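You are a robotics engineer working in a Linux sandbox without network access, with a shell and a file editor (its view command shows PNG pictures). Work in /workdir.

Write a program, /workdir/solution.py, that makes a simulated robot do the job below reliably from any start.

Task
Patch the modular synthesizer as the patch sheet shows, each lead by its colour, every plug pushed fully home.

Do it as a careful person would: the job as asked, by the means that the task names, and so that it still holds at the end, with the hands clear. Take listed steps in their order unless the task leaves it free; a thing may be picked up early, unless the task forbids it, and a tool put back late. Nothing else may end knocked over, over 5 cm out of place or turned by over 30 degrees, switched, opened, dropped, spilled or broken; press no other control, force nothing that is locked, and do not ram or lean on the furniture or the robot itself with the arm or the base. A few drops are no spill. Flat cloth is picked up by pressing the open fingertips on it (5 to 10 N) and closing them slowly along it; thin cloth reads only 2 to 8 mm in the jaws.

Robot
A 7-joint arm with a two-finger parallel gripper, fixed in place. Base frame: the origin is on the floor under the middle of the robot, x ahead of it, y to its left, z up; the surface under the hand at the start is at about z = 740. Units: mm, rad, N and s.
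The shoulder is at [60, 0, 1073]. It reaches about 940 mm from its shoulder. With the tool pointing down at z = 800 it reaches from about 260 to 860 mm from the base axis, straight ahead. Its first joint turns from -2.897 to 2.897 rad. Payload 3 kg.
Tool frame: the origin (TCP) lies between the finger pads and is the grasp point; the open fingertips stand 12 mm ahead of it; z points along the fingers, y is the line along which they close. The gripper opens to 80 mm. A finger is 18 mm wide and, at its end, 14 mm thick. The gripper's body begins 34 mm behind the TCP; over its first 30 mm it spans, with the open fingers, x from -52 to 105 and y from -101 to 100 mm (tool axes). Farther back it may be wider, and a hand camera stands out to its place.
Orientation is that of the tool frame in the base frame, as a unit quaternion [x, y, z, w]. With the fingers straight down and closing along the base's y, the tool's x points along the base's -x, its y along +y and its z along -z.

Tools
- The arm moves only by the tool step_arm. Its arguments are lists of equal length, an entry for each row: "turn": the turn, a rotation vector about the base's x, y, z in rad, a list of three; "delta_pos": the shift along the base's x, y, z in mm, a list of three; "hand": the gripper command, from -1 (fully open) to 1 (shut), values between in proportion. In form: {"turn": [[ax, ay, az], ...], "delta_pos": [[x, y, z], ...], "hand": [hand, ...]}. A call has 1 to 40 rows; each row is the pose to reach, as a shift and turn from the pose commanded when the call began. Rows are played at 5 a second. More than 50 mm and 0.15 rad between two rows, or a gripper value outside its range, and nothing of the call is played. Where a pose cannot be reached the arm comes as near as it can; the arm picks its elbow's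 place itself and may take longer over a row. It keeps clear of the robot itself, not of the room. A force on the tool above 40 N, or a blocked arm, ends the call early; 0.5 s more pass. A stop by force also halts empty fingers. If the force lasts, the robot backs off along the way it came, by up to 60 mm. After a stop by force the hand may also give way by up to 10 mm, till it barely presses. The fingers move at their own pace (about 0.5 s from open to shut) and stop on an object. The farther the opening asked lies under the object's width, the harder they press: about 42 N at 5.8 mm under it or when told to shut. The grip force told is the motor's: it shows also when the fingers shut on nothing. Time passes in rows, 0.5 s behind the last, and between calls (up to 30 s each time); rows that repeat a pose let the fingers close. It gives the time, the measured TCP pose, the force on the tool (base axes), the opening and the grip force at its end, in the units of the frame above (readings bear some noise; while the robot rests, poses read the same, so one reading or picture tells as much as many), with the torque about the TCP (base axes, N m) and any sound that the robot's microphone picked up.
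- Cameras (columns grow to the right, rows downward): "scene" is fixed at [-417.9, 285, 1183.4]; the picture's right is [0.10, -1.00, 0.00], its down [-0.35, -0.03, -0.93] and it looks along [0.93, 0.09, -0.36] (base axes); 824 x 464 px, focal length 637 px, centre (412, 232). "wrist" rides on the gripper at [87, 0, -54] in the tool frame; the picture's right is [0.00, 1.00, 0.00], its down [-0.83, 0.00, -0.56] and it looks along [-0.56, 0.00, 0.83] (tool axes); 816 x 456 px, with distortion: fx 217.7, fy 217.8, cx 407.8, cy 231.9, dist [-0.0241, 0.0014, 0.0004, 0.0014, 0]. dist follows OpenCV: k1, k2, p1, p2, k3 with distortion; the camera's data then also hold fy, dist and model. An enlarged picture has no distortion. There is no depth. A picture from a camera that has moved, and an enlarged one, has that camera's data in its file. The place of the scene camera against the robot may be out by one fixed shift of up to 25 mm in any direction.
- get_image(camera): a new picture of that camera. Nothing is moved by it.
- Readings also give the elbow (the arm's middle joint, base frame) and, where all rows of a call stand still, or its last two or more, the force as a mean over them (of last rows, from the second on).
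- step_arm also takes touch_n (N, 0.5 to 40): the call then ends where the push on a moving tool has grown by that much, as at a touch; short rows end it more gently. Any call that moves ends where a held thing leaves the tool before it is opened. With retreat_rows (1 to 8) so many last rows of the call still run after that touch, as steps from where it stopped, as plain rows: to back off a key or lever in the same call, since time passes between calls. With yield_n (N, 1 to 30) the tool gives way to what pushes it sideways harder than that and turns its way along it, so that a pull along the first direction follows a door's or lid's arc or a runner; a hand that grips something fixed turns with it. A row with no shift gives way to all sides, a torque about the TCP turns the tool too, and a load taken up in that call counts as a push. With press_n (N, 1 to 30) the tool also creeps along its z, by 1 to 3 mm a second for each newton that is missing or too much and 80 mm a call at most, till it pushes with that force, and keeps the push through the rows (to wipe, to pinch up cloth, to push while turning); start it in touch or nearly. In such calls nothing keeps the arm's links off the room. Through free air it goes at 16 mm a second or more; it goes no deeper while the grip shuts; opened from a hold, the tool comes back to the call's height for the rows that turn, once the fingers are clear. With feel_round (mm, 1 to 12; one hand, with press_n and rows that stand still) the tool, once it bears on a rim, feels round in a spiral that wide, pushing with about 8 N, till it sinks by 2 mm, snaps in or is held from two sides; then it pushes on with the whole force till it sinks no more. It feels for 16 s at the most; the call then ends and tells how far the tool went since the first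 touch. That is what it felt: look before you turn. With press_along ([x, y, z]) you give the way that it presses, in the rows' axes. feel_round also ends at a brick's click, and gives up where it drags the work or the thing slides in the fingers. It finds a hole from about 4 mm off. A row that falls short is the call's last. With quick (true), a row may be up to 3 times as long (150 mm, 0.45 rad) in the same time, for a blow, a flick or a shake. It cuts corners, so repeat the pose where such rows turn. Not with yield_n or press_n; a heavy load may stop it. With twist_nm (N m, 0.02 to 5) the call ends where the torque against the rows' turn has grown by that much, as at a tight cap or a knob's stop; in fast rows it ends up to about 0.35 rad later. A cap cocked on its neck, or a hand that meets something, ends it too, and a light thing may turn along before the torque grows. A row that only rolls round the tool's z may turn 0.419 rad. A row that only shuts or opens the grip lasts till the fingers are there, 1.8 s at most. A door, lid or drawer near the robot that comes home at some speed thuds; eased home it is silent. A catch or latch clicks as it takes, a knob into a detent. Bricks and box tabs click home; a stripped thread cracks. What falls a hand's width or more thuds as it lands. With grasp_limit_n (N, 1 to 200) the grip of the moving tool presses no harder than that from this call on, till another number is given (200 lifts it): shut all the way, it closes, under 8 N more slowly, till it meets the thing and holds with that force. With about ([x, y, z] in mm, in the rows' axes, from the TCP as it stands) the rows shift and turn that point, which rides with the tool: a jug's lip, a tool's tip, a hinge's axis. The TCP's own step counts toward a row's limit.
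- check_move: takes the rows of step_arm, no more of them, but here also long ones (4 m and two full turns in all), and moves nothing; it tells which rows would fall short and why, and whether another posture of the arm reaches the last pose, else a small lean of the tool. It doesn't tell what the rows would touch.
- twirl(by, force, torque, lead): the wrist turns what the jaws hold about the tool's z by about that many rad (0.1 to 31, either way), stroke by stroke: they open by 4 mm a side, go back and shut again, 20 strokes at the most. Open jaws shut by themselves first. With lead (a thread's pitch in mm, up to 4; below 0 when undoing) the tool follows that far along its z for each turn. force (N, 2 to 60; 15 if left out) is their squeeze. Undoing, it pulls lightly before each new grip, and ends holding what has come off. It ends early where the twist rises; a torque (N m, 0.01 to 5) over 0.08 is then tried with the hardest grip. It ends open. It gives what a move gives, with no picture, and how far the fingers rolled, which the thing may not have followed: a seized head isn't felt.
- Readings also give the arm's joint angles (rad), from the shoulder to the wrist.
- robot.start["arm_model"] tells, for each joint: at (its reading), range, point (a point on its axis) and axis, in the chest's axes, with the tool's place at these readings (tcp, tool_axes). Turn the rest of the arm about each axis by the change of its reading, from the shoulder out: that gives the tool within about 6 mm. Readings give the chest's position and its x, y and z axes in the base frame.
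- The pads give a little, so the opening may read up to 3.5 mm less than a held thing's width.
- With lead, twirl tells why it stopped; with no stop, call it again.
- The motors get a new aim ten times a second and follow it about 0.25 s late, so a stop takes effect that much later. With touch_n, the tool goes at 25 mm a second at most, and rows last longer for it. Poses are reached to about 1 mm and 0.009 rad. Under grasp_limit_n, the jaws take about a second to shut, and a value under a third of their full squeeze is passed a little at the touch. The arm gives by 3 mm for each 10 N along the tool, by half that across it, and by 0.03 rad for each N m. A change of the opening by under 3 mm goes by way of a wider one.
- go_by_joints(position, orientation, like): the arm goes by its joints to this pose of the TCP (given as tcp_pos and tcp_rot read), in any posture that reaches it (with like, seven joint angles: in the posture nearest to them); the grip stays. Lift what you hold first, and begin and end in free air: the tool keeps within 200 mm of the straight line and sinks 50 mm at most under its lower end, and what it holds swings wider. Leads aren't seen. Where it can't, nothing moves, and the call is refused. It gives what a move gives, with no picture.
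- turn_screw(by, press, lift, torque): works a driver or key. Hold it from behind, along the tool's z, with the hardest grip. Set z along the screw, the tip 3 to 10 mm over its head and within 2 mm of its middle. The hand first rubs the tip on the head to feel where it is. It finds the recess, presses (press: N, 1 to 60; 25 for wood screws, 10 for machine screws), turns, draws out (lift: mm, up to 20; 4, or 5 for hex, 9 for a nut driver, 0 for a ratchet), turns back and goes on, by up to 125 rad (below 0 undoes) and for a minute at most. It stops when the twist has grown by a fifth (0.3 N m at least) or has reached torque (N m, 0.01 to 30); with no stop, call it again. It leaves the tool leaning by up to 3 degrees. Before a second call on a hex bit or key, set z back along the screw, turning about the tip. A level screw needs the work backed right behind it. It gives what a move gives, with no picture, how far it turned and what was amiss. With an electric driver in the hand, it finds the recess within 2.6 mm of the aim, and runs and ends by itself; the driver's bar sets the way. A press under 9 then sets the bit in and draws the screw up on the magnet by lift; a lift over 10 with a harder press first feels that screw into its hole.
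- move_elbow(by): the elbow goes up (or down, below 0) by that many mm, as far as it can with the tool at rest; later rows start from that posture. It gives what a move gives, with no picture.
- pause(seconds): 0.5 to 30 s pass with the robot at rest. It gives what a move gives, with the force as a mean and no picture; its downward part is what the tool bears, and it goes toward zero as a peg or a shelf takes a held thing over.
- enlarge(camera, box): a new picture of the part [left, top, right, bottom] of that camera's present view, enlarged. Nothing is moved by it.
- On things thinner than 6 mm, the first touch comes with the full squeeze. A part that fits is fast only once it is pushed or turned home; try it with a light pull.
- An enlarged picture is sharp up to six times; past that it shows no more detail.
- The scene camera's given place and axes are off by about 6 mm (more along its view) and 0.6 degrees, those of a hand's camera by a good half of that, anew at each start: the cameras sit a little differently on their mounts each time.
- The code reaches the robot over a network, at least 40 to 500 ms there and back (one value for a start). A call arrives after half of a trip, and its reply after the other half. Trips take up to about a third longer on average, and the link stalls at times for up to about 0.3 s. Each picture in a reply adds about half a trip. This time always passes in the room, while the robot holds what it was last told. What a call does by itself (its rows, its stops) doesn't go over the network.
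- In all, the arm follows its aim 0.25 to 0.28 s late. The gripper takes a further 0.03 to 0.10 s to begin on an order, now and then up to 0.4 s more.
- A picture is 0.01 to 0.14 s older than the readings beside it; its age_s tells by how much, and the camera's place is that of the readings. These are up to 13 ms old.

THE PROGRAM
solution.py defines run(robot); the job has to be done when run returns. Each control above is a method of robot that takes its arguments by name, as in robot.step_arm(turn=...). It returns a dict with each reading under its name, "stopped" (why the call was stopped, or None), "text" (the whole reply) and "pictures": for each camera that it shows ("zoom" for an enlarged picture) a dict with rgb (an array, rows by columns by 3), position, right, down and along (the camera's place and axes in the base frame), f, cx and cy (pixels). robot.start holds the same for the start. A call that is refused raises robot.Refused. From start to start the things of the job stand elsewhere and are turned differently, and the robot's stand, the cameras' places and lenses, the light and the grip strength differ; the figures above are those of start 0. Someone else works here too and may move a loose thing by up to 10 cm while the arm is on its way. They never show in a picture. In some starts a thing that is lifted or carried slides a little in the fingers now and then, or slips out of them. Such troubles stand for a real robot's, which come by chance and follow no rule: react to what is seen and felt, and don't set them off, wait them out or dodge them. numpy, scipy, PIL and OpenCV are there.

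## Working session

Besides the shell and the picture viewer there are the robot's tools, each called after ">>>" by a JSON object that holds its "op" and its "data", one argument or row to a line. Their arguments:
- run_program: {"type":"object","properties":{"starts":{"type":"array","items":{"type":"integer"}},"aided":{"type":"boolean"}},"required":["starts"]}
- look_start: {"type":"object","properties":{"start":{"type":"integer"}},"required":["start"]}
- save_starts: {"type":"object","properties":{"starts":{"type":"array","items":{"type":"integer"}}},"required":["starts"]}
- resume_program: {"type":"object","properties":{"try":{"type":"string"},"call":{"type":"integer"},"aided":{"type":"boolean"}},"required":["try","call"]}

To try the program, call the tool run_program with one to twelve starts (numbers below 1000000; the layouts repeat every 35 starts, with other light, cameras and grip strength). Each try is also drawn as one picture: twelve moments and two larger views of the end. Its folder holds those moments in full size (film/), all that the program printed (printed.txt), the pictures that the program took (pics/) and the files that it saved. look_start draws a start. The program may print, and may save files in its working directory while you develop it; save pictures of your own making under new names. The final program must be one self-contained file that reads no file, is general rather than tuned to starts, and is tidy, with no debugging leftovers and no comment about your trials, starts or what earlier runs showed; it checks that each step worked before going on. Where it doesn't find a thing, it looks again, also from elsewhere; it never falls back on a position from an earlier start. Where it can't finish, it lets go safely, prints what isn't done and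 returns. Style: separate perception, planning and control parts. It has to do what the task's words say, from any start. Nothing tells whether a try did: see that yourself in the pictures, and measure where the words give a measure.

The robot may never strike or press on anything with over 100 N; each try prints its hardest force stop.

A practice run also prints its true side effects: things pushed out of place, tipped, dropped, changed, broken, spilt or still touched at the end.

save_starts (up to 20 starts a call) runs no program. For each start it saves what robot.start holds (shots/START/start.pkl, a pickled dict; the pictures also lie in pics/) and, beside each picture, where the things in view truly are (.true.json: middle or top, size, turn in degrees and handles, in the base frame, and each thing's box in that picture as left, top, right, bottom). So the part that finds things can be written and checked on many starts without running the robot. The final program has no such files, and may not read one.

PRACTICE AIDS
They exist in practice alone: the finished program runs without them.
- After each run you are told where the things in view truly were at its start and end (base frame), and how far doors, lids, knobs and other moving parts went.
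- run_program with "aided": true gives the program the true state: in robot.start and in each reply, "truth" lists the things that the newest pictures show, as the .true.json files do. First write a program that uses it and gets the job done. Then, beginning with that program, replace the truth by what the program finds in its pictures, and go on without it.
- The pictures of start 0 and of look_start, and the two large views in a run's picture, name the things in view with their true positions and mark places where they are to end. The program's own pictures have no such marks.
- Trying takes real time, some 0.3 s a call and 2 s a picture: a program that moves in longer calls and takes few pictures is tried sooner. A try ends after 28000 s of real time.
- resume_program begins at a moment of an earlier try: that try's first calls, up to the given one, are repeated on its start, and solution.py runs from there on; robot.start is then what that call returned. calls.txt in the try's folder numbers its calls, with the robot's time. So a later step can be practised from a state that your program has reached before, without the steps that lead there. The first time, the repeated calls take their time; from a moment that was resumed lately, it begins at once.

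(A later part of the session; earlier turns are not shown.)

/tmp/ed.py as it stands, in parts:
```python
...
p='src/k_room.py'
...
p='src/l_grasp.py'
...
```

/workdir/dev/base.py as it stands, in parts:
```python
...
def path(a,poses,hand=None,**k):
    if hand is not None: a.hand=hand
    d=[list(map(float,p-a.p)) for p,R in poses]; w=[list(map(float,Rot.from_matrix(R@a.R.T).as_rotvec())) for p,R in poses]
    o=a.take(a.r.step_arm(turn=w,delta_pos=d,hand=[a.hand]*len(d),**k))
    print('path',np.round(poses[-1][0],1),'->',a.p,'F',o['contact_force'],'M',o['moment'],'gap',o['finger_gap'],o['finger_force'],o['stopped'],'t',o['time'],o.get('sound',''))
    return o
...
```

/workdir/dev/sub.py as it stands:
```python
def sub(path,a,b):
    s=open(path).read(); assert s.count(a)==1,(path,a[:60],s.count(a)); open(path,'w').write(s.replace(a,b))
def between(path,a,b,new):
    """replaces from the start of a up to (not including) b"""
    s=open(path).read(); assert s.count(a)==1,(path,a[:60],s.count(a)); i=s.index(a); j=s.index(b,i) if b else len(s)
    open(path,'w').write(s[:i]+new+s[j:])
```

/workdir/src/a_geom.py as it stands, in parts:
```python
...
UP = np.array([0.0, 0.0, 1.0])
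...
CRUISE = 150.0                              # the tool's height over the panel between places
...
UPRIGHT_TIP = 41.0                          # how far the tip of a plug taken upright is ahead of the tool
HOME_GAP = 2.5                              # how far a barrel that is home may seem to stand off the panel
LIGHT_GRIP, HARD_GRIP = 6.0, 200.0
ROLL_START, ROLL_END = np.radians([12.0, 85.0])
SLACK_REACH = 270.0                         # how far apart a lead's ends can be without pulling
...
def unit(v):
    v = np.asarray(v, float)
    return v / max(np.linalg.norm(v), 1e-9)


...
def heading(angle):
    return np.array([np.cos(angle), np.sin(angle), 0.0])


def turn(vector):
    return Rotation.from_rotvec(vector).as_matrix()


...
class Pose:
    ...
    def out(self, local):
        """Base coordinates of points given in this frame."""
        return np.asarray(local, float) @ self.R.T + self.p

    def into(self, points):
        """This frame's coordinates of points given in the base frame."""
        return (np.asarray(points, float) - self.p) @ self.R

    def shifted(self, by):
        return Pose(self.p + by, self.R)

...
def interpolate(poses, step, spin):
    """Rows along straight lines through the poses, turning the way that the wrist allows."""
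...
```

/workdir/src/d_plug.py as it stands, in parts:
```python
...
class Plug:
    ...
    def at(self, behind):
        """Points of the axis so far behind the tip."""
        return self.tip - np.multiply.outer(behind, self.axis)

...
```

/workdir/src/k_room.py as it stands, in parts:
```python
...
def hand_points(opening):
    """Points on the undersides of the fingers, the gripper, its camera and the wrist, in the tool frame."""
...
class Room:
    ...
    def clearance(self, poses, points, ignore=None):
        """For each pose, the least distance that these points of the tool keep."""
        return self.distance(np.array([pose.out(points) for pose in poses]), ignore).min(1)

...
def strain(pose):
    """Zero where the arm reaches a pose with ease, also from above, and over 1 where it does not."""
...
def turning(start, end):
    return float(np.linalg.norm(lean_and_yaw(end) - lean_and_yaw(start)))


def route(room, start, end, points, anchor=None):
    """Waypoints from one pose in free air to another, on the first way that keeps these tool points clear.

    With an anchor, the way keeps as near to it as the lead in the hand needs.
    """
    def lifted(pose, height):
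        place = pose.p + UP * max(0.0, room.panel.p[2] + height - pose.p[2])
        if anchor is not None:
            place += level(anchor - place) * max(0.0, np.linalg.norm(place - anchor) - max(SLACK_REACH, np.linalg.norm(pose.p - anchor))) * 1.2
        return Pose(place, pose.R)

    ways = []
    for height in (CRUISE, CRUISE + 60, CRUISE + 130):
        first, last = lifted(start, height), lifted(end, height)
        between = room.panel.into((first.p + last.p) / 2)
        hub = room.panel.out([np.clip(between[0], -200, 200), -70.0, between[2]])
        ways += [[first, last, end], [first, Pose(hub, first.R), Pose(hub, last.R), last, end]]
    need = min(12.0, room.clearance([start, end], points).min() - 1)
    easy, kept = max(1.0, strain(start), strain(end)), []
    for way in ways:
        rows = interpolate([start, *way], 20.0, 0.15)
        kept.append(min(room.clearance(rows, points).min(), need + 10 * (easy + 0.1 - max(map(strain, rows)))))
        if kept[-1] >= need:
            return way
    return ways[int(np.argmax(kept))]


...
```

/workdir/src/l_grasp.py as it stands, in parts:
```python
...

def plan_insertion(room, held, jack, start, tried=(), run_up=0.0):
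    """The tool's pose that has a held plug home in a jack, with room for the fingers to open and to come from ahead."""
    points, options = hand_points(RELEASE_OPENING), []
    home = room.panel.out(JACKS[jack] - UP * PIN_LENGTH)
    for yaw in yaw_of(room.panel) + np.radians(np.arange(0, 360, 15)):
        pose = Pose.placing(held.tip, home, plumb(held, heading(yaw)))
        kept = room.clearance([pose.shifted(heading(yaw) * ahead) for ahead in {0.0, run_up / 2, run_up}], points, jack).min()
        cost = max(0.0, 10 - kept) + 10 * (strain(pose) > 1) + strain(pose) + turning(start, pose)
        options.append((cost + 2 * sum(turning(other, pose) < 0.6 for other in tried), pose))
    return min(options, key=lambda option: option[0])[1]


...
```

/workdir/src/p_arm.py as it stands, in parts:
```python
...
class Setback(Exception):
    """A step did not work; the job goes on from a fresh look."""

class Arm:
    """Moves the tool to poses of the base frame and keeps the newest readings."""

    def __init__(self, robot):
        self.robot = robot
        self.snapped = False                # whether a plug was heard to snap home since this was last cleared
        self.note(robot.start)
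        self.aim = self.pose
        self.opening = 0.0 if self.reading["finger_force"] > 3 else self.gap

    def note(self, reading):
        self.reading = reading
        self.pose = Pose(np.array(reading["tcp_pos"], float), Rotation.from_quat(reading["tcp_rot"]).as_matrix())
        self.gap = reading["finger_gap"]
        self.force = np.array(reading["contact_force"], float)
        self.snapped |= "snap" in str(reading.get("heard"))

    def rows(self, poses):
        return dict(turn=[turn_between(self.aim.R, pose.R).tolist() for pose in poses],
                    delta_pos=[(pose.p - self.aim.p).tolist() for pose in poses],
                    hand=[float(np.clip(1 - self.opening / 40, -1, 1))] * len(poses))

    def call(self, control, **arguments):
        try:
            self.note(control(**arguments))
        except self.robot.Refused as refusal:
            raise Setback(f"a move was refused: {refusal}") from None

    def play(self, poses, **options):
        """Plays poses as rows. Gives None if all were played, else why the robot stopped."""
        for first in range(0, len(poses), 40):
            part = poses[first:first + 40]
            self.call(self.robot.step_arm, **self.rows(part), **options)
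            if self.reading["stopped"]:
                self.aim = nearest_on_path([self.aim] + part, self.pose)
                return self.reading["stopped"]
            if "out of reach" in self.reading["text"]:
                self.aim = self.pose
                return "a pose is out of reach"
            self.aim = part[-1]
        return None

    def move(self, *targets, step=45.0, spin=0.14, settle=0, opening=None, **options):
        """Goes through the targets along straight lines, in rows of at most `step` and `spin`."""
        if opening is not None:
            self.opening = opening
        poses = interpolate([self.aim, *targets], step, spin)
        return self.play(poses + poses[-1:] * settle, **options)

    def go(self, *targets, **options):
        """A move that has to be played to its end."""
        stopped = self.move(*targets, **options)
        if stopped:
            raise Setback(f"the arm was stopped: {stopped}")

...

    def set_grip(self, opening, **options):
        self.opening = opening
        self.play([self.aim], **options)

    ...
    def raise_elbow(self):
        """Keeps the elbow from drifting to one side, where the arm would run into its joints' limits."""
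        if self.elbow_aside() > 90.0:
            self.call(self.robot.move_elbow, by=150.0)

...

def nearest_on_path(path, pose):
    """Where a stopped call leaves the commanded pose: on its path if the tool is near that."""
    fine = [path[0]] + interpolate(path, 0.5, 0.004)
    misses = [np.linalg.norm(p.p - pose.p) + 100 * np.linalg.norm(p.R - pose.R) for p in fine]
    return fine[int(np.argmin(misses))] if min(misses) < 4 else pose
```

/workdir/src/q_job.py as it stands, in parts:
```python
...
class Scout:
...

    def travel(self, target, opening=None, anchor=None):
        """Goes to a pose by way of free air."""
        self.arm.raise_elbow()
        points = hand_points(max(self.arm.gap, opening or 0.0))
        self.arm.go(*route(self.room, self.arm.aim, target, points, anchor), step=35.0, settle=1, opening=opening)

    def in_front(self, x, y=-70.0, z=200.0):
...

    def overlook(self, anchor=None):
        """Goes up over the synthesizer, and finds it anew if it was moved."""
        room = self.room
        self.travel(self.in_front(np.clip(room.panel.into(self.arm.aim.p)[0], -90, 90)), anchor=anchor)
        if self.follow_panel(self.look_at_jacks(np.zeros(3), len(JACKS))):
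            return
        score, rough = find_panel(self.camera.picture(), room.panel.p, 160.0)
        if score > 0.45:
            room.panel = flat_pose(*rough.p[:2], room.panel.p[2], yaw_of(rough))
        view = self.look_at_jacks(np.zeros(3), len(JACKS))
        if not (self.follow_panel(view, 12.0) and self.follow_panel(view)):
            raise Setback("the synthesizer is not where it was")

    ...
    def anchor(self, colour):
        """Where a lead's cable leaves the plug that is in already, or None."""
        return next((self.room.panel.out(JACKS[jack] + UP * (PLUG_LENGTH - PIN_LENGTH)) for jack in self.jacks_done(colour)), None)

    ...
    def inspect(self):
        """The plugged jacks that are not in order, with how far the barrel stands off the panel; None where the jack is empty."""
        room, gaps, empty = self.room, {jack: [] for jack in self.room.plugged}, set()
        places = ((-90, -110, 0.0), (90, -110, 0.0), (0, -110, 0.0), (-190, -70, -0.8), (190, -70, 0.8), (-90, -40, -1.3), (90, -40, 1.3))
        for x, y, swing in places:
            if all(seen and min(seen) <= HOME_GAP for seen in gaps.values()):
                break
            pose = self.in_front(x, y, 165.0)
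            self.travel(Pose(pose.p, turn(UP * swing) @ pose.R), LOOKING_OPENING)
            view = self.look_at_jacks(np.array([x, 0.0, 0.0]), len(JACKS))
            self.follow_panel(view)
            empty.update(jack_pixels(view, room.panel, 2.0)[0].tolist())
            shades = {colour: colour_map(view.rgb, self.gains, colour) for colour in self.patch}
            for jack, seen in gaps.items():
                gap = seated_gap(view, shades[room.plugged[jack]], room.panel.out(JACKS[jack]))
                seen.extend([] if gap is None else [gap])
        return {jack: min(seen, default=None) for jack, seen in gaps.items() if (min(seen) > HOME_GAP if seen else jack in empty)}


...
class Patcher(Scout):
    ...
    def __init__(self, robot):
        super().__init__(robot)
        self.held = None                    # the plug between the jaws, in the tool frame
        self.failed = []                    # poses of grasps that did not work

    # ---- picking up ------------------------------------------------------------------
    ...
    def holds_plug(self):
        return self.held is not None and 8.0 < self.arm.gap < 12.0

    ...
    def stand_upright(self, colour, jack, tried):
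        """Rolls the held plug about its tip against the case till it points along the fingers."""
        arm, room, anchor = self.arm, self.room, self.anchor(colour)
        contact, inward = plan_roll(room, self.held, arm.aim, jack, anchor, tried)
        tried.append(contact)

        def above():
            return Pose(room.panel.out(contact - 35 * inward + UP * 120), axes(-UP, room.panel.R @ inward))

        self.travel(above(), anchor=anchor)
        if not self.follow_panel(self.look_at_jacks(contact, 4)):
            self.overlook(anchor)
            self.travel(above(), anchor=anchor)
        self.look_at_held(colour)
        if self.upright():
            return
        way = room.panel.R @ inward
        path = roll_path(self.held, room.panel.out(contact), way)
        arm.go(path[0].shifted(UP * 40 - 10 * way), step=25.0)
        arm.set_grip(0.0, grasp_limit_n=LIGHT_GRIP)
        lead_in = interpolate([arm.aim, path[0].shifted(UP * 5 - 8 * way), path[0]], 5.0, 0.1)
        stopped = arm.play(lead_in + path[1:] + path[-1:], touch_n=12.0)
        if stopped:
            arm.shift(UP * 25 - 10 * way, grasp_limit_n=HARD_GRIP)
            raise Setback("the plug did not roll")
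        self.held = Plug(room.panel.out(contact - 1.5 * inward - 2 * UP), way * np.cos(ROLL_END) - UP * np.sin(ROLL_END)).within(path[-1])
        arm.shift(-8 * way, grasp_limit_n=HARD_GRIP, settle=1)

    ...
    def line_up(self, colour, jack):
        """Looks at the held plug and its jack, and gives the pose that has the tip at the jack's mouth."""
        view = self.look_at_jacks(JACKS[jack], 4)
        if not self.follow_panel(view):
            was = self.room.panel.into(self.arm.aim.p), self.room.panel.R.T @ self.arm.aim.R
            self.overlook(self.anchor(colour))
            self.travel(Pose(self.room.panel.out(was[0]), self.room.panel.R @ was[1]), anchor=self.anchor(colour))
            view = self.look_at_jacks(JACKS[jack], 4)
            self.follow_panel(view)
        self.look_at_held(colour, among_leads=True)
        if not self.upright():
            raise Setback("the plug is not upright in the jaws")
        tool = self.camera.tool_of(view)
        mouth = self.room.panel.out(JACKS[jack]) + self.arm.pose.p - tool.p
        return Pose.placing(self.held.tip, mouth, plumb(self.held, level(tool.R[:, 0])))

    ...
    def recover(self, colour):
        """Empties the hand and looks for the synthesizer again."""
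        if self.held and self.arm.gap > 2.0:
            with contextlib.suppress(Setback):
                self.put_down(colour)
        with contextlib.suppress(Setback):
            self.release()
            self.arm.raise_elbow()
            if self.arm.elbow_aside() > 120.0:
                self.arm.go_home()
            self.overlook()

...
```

```bash
cd /workdir; cat dev/rec.py dev/tlist.py dev/trace.py dev/resume.py dev/x1.py dev/sub.py dev/off.py dev/tr.py
```

```text
import pickle as _pk, time as _tm
class Recorder:
    def __init__(s,robot):
        s._r=robot; s.start=robot.start; s.Refused=robot.Refused; s.log=[]; s.trace=[]; s.calls=0; s.t0=_tm.time(); s._add('start',{},robot.start,0)
    def _add(s,name,k,o,dt):
        o=dict(o)
        if 'pictures' in o: o['pictures']={c:{**p,'rgb':cv2.imencode('.png',p['rgb'])[1]} for c,p in o['pictures'].items()}
        s.log.append((name,k,o,dt))
    def __getattr__(s,name):
        def f(**k):
            if s.log[-1][2].get('time',0)>s.log[0][2]['time']+1700: raise TimeoutError('dev limit')
            s.calls+=1; t=_tm.time(); o=getattr(s._r,name)(**k); s._add(name,k,o,_tm.time()-t); return o
        return f
    def save(s):
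        [_pk.dump(s.log[k:k+100],open('log_%02d.pkl'%(k//100),'wb')) for k in range(0,len(s.log),100)]; _pk.dump(s.trace,open('trace.pkl','wb')); print('real time %.0f s, calls %d'%(_tm.time()-s.t0,len(s.log)))

def fmt(a): return np.array2string(np.asarray(a,float),precision=1,suppress_small=True,separator=',').replace(' ','')
def rep(arm,tag,P=None):
    o=arm.reading; extra=[l for l in o['text'].split('\n') if l.split(':')[0] not in('time','tcp_pos','tcp_rot','contact_force','moment','finger_gap','finger_force','joint angles','elbow','chest position','chest axes',"joints allow a turn about the tool's z of")]
    print(tag,o['time'],fmt(arm.pose.p if P is None else P.into(arm.pose.p)),'e',fmt(arm.pose.p-arm.aim.p),'F',fmt(arm.force),'gap',arm.gap,o['finger_force'],[e[:150] for e in extra])
def tru(o,name):
    print('    ',[(t['centre'],t['yaw'],t['tilt'],t['foot_top_z']) for t in o.get('truth',[]) if name in t['name'] and 'yaw' in t])
def recorded(f):
    def run(robot):
        robot=Recorder(robot)
        try: f(robot)
        finally: robot.save()
    return run


_TRACE_F=['calibrate','spot_plugs','measure_loose','plan_grasp','plan_roll','measure_held','plan_laying']
_TRACE_M=['survey','seek_panel','look_for_plugs','find_grasp','close_on','stand_upright','line_up','press_home','plug_in','overlook','inspect','unplug','find_hole','sweep_round','look_at_held','lay_out','put_down']
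_QUIET=['look_at_held','press_home','spot_plugs','measure_loose','measure_held','plug_in','seek_panel','survey','find_grasp','plan_roll']


import functools as _ft, copy as _cp, traceback as _tb
_REC=[None]
def _plain(v):
    if isinstance(v,Plug): return ('Plug',v.tip.copy(),v.axis.copy(),v.support)
    if isinstance(v,Pose): return ('Pose',v.p.copy(),v.R.copy())
    if isinstance(v,Grasp): return ('Grasp',_plain(v.pose),v.opening,_plain(v.held),v.grounded,v.cost)
    if isinstance(v,View): return ('View',getattr(v,'idx',None))
    if isinstance(v,(list,tuple)): return [_plain(x) for x in v]
    if isinstance(v,np.ndarray): return v.copy() if v.size<200 else None
    if isinstance(v,dict): return dict(v)
    if isinstance(v,(int,float,str,bool,np.floating,np.integer)): return v
    return None
def _short(v,P=None):
    if isinstance(v,Plug): return f"P{fmt(v.tip if np.abs(v.tip).max()<200 or P is None else P.into(v.tip))}{np.round(v.axis if np.abs(v.tip).max()<200 or P is None else v.axis@P.R,2).tolist()}s{v.support:.2f}".replace(' ','').replace('s0.00','').replace('-0.0,','0,').replace('0.0,','0,')
    if isinstance(v,Grasp): return f"G(c{v.cost:.1f},o{v.opening:.0f},roll{np.degrees(v.pose.R[2,1]):.0f},pitch{np.degrees(v.pose.R[2,0]):.0f},{_short(v.held)})"
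    if isinstance(v,Pose): return fmt(P.into(v.p)) if P else fmt(v.p)
    if isinstance(v,(list,tuple)): return '['+' '.join(_short(x,P) for x in v if not isinstance(x,View))+']'
    if isinstance(v,np.ndarray): return fmt(v) if v.size<10 else '#'
    if isinstance(v,(float,np.floating)): return '%.2f'%v
    if isinstance(v,dict): return str(v)
    return str(v) if v is None or isinstance(v,(int,str,np.integer)) else ''
_JOB=[None]
def _wrap(f,name,method):
    @_ft.wraps(f)
    def g(*a,**k):
        if method: _JOB[0]=a[0]
        J=_JOB[0]; n0=len(_REC[0].log); res='EXC'
        try:
            res=f(*a,**k); return res
        finally:
            P=J.room.panel if J and J.room else None
            st=dict(name=name,n0=n0,n1=len(_REC[0].log),args=_plain(a[1:] if method else a),res=_plain(res),held=_plain(J.held) if J else None,panel=_plain(P),mount=J.camera.mount.copy(),gains=J.gains,plugged=dict(J.room.plugged) if P else {},sheet=_plain(J.room.sheet) if P else None,aim=_plain(J.arm.aim),opening=J.arm.opening,others=J.room.others.data if P and name=='survey' else None,sightings=_cp.deepcopy(J.sightings))
            _REC[0].trace.append(st)
            if name not in _QUIET: print(f"#{_REC[0].calls} t{J.arm.reading['time']:.0f} {name}",*[x for x in a if isinstance(x,(str,int,np.integer))],'->',_short(res,P),*(['| held',_short(J.held),'gap',J.arm.gap,'F',fmt(J.arm.force)] if method and J.held else []))
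    return g
for _n in _TRACE_F: globals()[_n]=_wrap(globals()[_n],_n,False)
for _n in _TRACE_M: setattr(Patcher,_n,_wrap(getattr(Patcher,_n),_n,True))
_vi=View.__init__
def _vinit(s,picture,mount=None):
    _vi(s,picture,mount); s.idx=len(_REC[0].log)-1
View.__init__=_vinit
_run=run
def run(robot):
    robot=Recorder(robot); _REC[0]=robot
    try: _run(robot)
    finally:
        robot.save()
        J=_JOB[0]; print('\n'*1000+' '*3000); print('RESULT',len(J.room.plugged) if J and J.room else None,'t',J.arm.reading['time'])
"""usage: resume.py RUN CALL snippet.py  -> builds solution.py that restores the state at CALL and runs snippet's go(J)"""
import sys,pickle,base64,subprocess
run,call,snip=sys.argv[1],int(sys.argv[2]),sys.argv[3]
T=pickle.load(open(f'/workdir/runs/{run}/trace.pkl','rb'))
t=dict([t for t in T if t['n1']<=call+1][-1]); print(t['name'],t['n1']-1)
t['others']=next((x['others'] for x in T if x.get('others') is not None),None); t['args']=t['res']=None
open('/workdir/dev/_state.py','w').write(f'''

import base64 as _b64
_S=_pk.loads(_b64.b64decode({base64.b64encode(pickle.dumps(t))!r}))
def _back(v): return None if v is None else (Plug if v[0]=='Plug' else Pose)(*v[1:])
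def _run(robot):
    robot.start=dict(robot.start); robot.start['pictures']={{'wrist':robot._r.get_image(camera='wrist')['pictures']['wrist']}}; robot.log.clear(); robot._add('start',{{}},robot.start,0)
    J=Patcher(robot); _JOB[0]=J; J.camera.mount=_S['mount']; J.gains=_S['gains']; J.room=Room(_back(_S['panel']),_back(_S['sheet'])); J.room.plugged=_S['plugged']
    if _S['others'] is not None: J.room.others=cKDTree(_S['others'])
    J.patch={{'blue':(0,3),'red':(5,6),'green':(1,9),'orange':(8,12),'purple':(11,13)}}; J.sightings=_S.get('sightings') or {{c:[] for c in J.patch}}
    J.held=_back(_S['held']); J.arm.aim=_back(_S['aim']); J.arm.opening=_S.get('opening',0.0 if J.held else 22.0)
    go(J)
'''+open(snip).read())
subprocess.run(['/workdir/dev/b.sh','dev/_state.py'])
def go(J):
    P=J.room.panel; R=J.arm.robot; A=J.arm
    def show(tag):
        o=R.get_image(camera='wrist')
        print(tag,'t',A.reading['time'],fmt(P.into(A.pose.p)),'F',fmt(A.force@P.R),A.reading.get('heard'),[(t['name'][:3],fmt(P.into(t['centre'])),t.get('yaw')) for t in o['truth'] if 'red patch plug' in t['name'] or 'synth' in t['name']])
    here=A.aim
    print(A.move(here.shifted(UP*120),step=35.,touch_n=3.5)); show('up')
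    print(A.move(A.aim.shifted(-UP*30),step=35.)); show('back')
    print(A.move(Pose(P.out([-280,40,70]),here.R),step=35.,touch_n=3.5)); show('out')
    for u in range(-320,-441,-15):
        s=A.move(Pose(P.out([u,40,70]),here.R),step=35.,touch_n=8.); show(u)
        if s: break
def sub(path,a,b):
    s=open(path).read(); assert s.count(a)==1,(path,a[:60],s.count(a)); open(path,'w').write(s.replace(a,b))
def between(path,a,b,new):
    """replaces from the start of a up to (not including) b"""
    s=open(path).read(); assert s.count(a)==1,(path,a[:60],s.count(a)); i=s.index(a); j=s.index(b,i) if b else len(s)
    open(path,'w').write(s[:i]+new+s[j:])
from tr import *
class Replay:
    class Refused(Exception): pass
    def __init__(s,r): s.r=r; s.i=0; s.start=s.get(0)
    def get(s,i):
        o=dict(s.r.L[i][2]); o['pictures']={c:{**p,'rgb':cv2.imdecode(p['rgb'],1)} for c,p in (o.get('pictures') or {}).items()}; return o
    def __getattr__(s,name):
        def f(**k):
            s.i+=1; assert s.r.L[s.i][0]==name,(s.i,name); return s.get(s.i)
        return f
def offline(name):
    r=Run(name); J=lib.Patcher(Replay(r)); J.survey(); return r,J
def at(r,J,i):
    """state as of log index i"""
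    t=[t for t in r.T if t['n1']<=i+1 and t['panel']][-1]; J.room.panel=t['panel']; J.room.plugged=dict(t['plugged']); J.arm.aim=r.pose(max(j for j in range(i+1) if 'tcp_pos' in r.L[j][2]))
def G(g): return None if g is None else f"c{g.cost:.1f} o{g.opening:.0f} roll{np.degrees(g.pose.R[2,1]):.0f} pitch{np.degrees(g.pose.R[2,0]):.0f} tip{f(g.held.tip)}"
import sys,pickle; sys.path.insert(0,'/workdir/dev'); sys.path.insert(0,'/workdir')
import numpy as np, cv2, lib
from lib import *
from util import save,draw_plug
from scipy.spatial.transform import Rotation as Ro
def back(v):
    if isinstance(v,tuple):
        if v[0]=='Plug': return Plug(*v[1:])
        if v[0]=='Pose': return Pose(*v[1:])
        if v[0]=='Grasp': return Grasp(back(v[1]),v[2],back(v[3]),v[4],v[5])
        return v
    if isinstance(v,list): return [back(x) for x in v]
    return v
def load_log(name):
    import glob
    return [x for p in sorted(glob.glob(f'/workdir/runs/{name}/log*.pkl')) for x in pickle.load(open(p,'rb'))]
class Run:
    def __init__(s,name):
        s.name=name
        s.L=load_log(name); s.T=[{k:back(v) for k,v in t.items()} for t in pickle.load(open(f'/workdir/runs/{name}/trace.pkl','rb'))]
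        s.mount=s.T[-1]['mount']; s.gains=s.T[-1]['gains']; s.panel=[t['panel'] for t in s.T if t['panel']][0]
        v=s.view(0,'wrist'); p=s.pose(0); s.in_tool=Pose(p.into(v.stated.p),p.R.T@v.stated.R)
    def pose(s,i): o=s.L[i][2]; return Pose(np.array(o['tcp_pos']),Ro.from_quat(o['tcp_rot']).as_matrix())
    def view(s,i,cam=None):
        P=s.L[i][2]['pictures']; p=dict(P[cam or ('zoom' if 'zoom' in P else 'wrist')]); p['rgb']=cv2.imdecode(p['rgb'],1); v=View(p,s.mount); v.idx=i; return v
    def tool(s,v): return Pose.placing(s.in_tool.p,v.stated.p,v.stated.R@s.in_tool.R.T)
    def colour_at(s,i):
        c=[t['args'][0] for t in s.T if t['name'] in ('find_plugs','look_for_plugs') and t['n0']<=i]; return c[-1]
def f(a,n=1): return '('+','.join(('%.'+str(n)+'f')%x for x in a)+')'
def tile(ims,n):
    ims=list(ims)
    while len(ims)%n: ims.append(ims[0]*0)
    return np.vstack([np.hstack(ims[i:i+n]) for i in range(0,len(ims),n)])
def label(im,t): cv2.putText(im,t,(5,16),0,.5,(255,255,0),1,cv2.LINE_AA); return im
def true_held(r,i,colour):
    """truth of the held plug in the tool frame around call i (centre, dip from tilt)"""
    idx=[j for j in range(i-1,i+2) if j<len(r.L) and 'tcp_pos' in r.L[j][2]]
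    j=idx[0]; pose=r.pose(j)
    c=[t for t in r.L[j][2]['truth'] if t['name']==colour+' patch plug']
    t=min(c,key=lambda t:np.linalg.norm(t['centre']-pose.p))
    cen=pose.into(t['centre'])
    dips=np.radians(np.arange(-60,150,.25)); ax=np.c_[np.cos(dips),0*dips,np.sin(dips)]
    tilt=np.degrees(np.arccos(-(ax@pose.R.T)[:,2]))
    e=np.abs(tilt-t['tilt']); cand=[k for k in range(1,len(e)-1) if e[k]<=e[k-1] and e[k]<e[k+1] and e[k]<3]
    return cen,[float(np.degrees(dips[k])) for k in cand]
def plot(series,xs,W=900,H=110,marks=()):
    im=np.full((H,W,3),255,np.uint8)
    X=lambda x:(np.asarray(x)-xs[0])/(xs[-1]-xs[0])*(W-1)
    for m in range(int(np.ceil(xs[0])),int(xs[-1])+1):
        cv2.line(im,(int(X(m)),0),(int(X(m)),H if m%5==0 else 5),(200,200,200) if m not in marks else (0,200,0),1)
    for m in marks: cv2.line(im,(int(X(m)),0),(int(X(m)),H),(0,200,0),1)
    for y,c in zip(series,[(0,0,0),(255,0,0),(0,0,255)]):
        y=np.asarray(y); y=(y-y.min())/(np.ptp(y)+1e-9)
        cv2.polylines(im,[np.c_[X(xs),(1-y)*(H-6)+3].astype(np.int32)],False,c,1,cv2.LINE_AA)
    return im
def steady_truth(r,i,colour):
    """averages the in-hand truth over the calls around i in which the plug is held hard"""
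    def ok(j): return 0<=j<len(r.L) and ('tcp_pos' not in r.L[j][2] or (r.L[j][2]['finger_force']>0.8*max(o.get('finger_force',0) for _,_,o,_ in r.L) and 'press_n' not in r.L[j][1] and r.L[j][1].get('touch_n',0)<12))
    a=b=i
    if not ok(i-1): a=b=i-1
    while ok(a-1): a-=1
    while ok(b+1): b+=1
    cs=[];dips=np.radians(np.arange(-30,130,.25)); ax=np.c_[np.cos(dips),0*dips,np.sin(dips)]; err=0
    for j in range(a,b+1):
        if 'tcp_pos' not in r.L[j][2]: continue
        pose=r.pose(j); t=min([t for t in r.L[j][2]['truth'] if t['name']==colour+' patch plug'],key=lambda t:np.linalg.norm(t['centre']-pose.p))
        cs.append(pose.into(t['centre'])); err=err+np.minimum((np.degrees(np.arccos(np.clip(-(ax@pose.R.T)[:,2],-1,1)))-t['tilt'])**2,30)
    err=err+0.004*np.abs(np.degrees(dips)-75); d=dips[np.argmin(err)]; a=np.array([np.cos(d),0,np.sin(d)])
    return Plug(np.mean(cs,0)+25*a,a)
```

```bash
cd /workdir; cp -r src /workdir/dev/src_bak_020; cat > /tmp/e1.py <<'EOF'
import sys; sys.path.insert(0,'/workdir/dev')
from sub import *
A='src/p_arm.py'; Q='src/q_job.py'; L='src/l_grasp.py'; K='src/k_room.py'; G='src/a_geom.py'; D='src/d_plug.py'
sub(A,'''        self.snapped = False                # whether a plug was heard to snap home since this was last cleared
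        self.note(robot.start)
        self.aim = self.pose
''','''        self.heard = set()                  # "snap": a plug went home; "pop": one came out
        self.note(robot.start)
        self.aim = self.pose
        self.trail = [self.aim]             # the rows that the last stopped call had played
''')
sub(A,'''        self.snapped |= "snap" in str(reading.get("heard"))
''','''        self.heard.update(sound for sound in ("snap", "pop") if sound in str(reading.get("heard")))
''')
between(A,'''        for first in range(0, len(poses), 40):''','''    def move(self''','''        trail = [self.aim]
        for first in range(0, len(poses), 40):
            part = poses[first:first + 40]
            self.call(self.robot.step_arm, **self.rows(part), **options)
            if self.reading["stopped"] or "out of reach" in self.reading["text"]:
                self.trail = trail + played_part([self.aim] + part, self.pose)
                self.aim = self.trail[-1] if self.reading["stopped"] else self.pose
                return self.reading["stopped"] or "a pose is out of reach"
            trail, self.aim = trail + part, part[-1]
        return None

''')
sub(A,'''    def set_grip(self''','''    def retrace(self, rows=None):
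        """Goes back along the way of the last stopped call, by so many rows or all of them."""
        self.go(*self.trail[-2::-1][:rows])

    def set_grip(self''')
between(A,'def nearest_on_path',None,'''def played_part(path, pose):
    """The rows of a path that a call has played before it stopped at `pose`, and where it left the commanded pose."""
    fine = [(row, each) for row in range(1, len(path)) for each in (path[row - 1], *interpolate(path[row - 1:row + 1], 0.5, 0.004))]
    misses = [np.linalg.norm(each.p - pose.p) + 100 * np.linalg.norm(each.R - pose.R) for _, each in fine]
    row, nearest = fine[int(np.argmin(misses))]
    return path[1:row] + [nearest if min(misses) < 4 else pose]
''')
sub(A,'''

class Arm:''','''

class Lost(Setback):
    """A lead is nowhere to be got at."""


class Arm:''')

# route: lowest height
sub(K,'def route(room, start, end, points, anchor=None):','def route(room, start, end, points, anchor=None, lowest=CRUISE):')
sub(K,'for height in (CRUISE, CRUISE + 60, CRUISE + 130):','for height in (lowest, lowest + 60, lowest + 130):')

# planning
sub(L,'''def plan_insertion(room, held, jack, start, tried=(), run_up=0.0):
    """The tool's pose that has a held plug home in a jack, with room for the fingers to open and to come from ahead."""''',
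'''def plan_pull(room, start, side, anchor):
    """Poses along which the hand draws a lead out from under an end of the case, as far as there is room."""
    points, options = hand_points(12.0), []
    for yaw in np.radians(np.arange(0, 360, 30)):
        poses = [Pose(room.panel.out([side * x, 40.0, 70.0]), turn(UP * yaw) @ start.R) for x in range(240, 441, 20)]
        free = [kept > 15 and strain(pose) < 1 and (anchor is None or np.linalg.norm(pose.p - anchor) < SLACK_REACH + 50)
                for pose, kept in zip(poses, room.clearance(poses, points))]
        reach = (free + [False]).index(False)
        options.append((turning(start, poses[0]) - reach, poses[:reach]))
    return min(options, key=lambda option: option[0])[1]


def plan_insertion(room, held, jack, start, tried):
    """The tool's pose that has a held plug home in a jack, with room for the open fingers to come and go ahead."""''')
sub(L,'''        kept = room.clearance([pose.shifted(heading(yaw) * ahead) for ahead in {0.0, run_up / 2, run_up}], points, jack).min()''',
'''        kept = room.clearance([pose.shifted(share * (heading(yaw) * RUN_UP + UP * 6)) for share in (0.0, 0.5, 1.0)], points, jack).min()''')
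sub(G,'''HOME_GAP = 2.5 ''','''RUN_UP = 22.0                               # how far the open fingers go sideways to come onto or off a standing plug
HOME_GAP = 2.5 ''')
sub(G,'''ROLL_START, ROLL_END''','''TAUT, FIRM_PULL = 3.5, 7.0                  # pulls on a lead: where it counts as held back, and the most that leaves the case at rest
ROLL_START, ROLL_END''')

# Scout
sub(Q,'''    def travel(self, target, opening=None, anchor=None):
        """Goes to a pose by way of free air."""
        self.arm.raise_elbow()
        points = hand_points(max(self.arm.gap, opening or 0.0))
        self.arm.go(*route(self.room, self.arm.aim, target, points, anchor), step=35.0, settle=1, opening=opening)
''','''    def travel(self, target, opening=None):
        """Goes to a pose by way of free air."""
        self.arm.raise_elbow()
        points = hand_points(max(self.arm.gap, opening or 0.0))
        self.arm.go(*route(self.room, self.arm.aim, target, points), step=35.0, settle=1, opening=opening)
''')
sub(Q,'def overlook(self, anchor=None):','def overlook(self):')
sub(Q,'-90, 90)), anchor=anchor)','-90, 90)))')
sub(Q,'''        places = ((-90, -110, 0.0),''','''        self.arm.heard.discard("pop")
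        places = ((-90, -110, 0.0),''')

# Patcher
sub(Q,'''        self.held = None                    # the plug between the jaws, in the tool frame
        self.failed = []                    # poses of grasps that did not work
''','''        self.lead = None                    # the colour of the lead at hand
        self.held = None                    # the plug between the jaws, in the tool frame
        self.failed = []                    # poses of grasps that did not work

    # ---- carrying --------------------------------------------------------------------

    def travel(self, target, opening=None):
        """Goes to a pose. With a plug in the jaws it feels for the lead being held back, and then frees that first."""
        if self.held is None:
            return super().travel(target, opening)
        self.arm.raise_elbow()
        for lowest, pull in ((CRUISE, False), (CRUISE + 70, False), (CRUISE, True)):
            if pull:
                self.pull_clear(snag)
            snag = self.carry(*route(self.room, self.arm.aim, target, hand_points(12.0), self.anchor(self.lead), lowest))
            if snag is None:
                return None
        raise Setback("the lead is caught")

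    def carry(self, *targets, pull=TAUT):
        """Takes the held plug through these poses. If its lead holds it back, goes back a little and tells about where that is caught."""
        arm = self.arm
        stopped = arm.move(*targets, step=35.0, settle=1, touch_n=pull)
        if not self.holds_plug():
            raise Setback("the plug has slipped from the jaws")
        if not stopped:
            return None
        snag = arm.pose.p + 200 * unit(arm.force)
        arm.retrace(2)
        return snag

    def pull_clear(self, snag):
        """Draws the held lead out from under the end of the case where it is caught."""
        poses = plan_pull(self.room, self.arm.aim, np.sign(self.room.panel.into(snag)[0]), self.anchor(self.lead))
        if poses:
            over = Pose(np.r_[poses[0].p[:2], max(self.arm.aim.p[2], poses[0].p[2])], poses[0].R)
            self.carry(Pose(np.r_[self.arm.aim.p[:2], over.p[2]], self.arm.aim.R), over, *poses, poses[-1].shifted(UP * 80), pull=FIRM_PULL)
''')
s=open(Q).read()
s=s.replace(', anchor=anchor)',')').replace(', anchor=self.anchor(colour))',')').replace('self.overlook(anchor)','self.overlook()').replace('self.overlook(self.anchor(colour))','self.overlook()')
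open(Q,'w').write(s)
EOF
python3 /tmp/e1.py; grep -n "anchor" src/q_job.py; sed -n '/def close_on/,/def holds_plug/p' src/q_job.py
```

```text
141:    def anchor(self, colour):
147:        seeds, anchor = colour_seeds(views, shades, self.room.table, around, reach, heights), self.anchor(colour)
148:        if anchor is not None:
149:            seeds = seeds[np.linalg.norm(seeds - anchor, axis=1) < LEAD_LENGTH - PLUG_LENGTH]
248:            snag = self.carry(*route(self.room, self.arm.aim, target, hand_points(12.0), self.anchor(self.lead), lowest))
267:        poses = plan_pull(self.room, self.arm.aim, np.sign(self.room.panel.into(snag)[0]), self.anchor(self.lead))
352:        arm, room, anchor = self.arm, self.room, self.anchor(colour)
353:        contact, inward = plan_roll(room, self.held, arm.aim, jack, anchor, tried)
402:        arm, anchor = self.arm, self.anchor(colour)
    def close_on(self, grasp):
        """Lowers the open fingers round a plug, shuts them and lifts it."""
        arm = self.arm
        arm.go(grasp.pose.shifted(UP * 30), grasp.pose.shifted(UP * 18), step=15.0, opening=grasp.opening)
        near, lowest = grasp.pose.shifted(UP * 6), grasp.pose.shifted(-UP * 3 * grasp.grounded)
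        touched = arm.play(interpolate([arm.aim, near], 3.0, 0.1) + interpolate([near, lowest, lowest], 1.5, 0.1), touch_n=2.5)
        held = Plug(grasp.held.tip - (arm.pose.p[2] - grasp.pose.p[2]) * grasp.pose.R[2], grasp.held.axis)
        if touched and held.at(pinch_of(grasp.held))[2] > DEEPEST_PINCH + 1.0:
            arm.shift(UP * 30, step=15.0)
            raise Setback("something is under the hand")
        arm.set_grip(0.0, grasp_limit_n=LIGHT_GRIP)
        self.held = held
        if self.holds_plug():
            arm.shift(UP * 25, step=10.0, grasp_limit_n=HARD_GRIP)
        if not self.holds_plug():
            self.let_go()
            raise Setback("the jaws did not get hold of the plug")

    def holds_plug(self):
```

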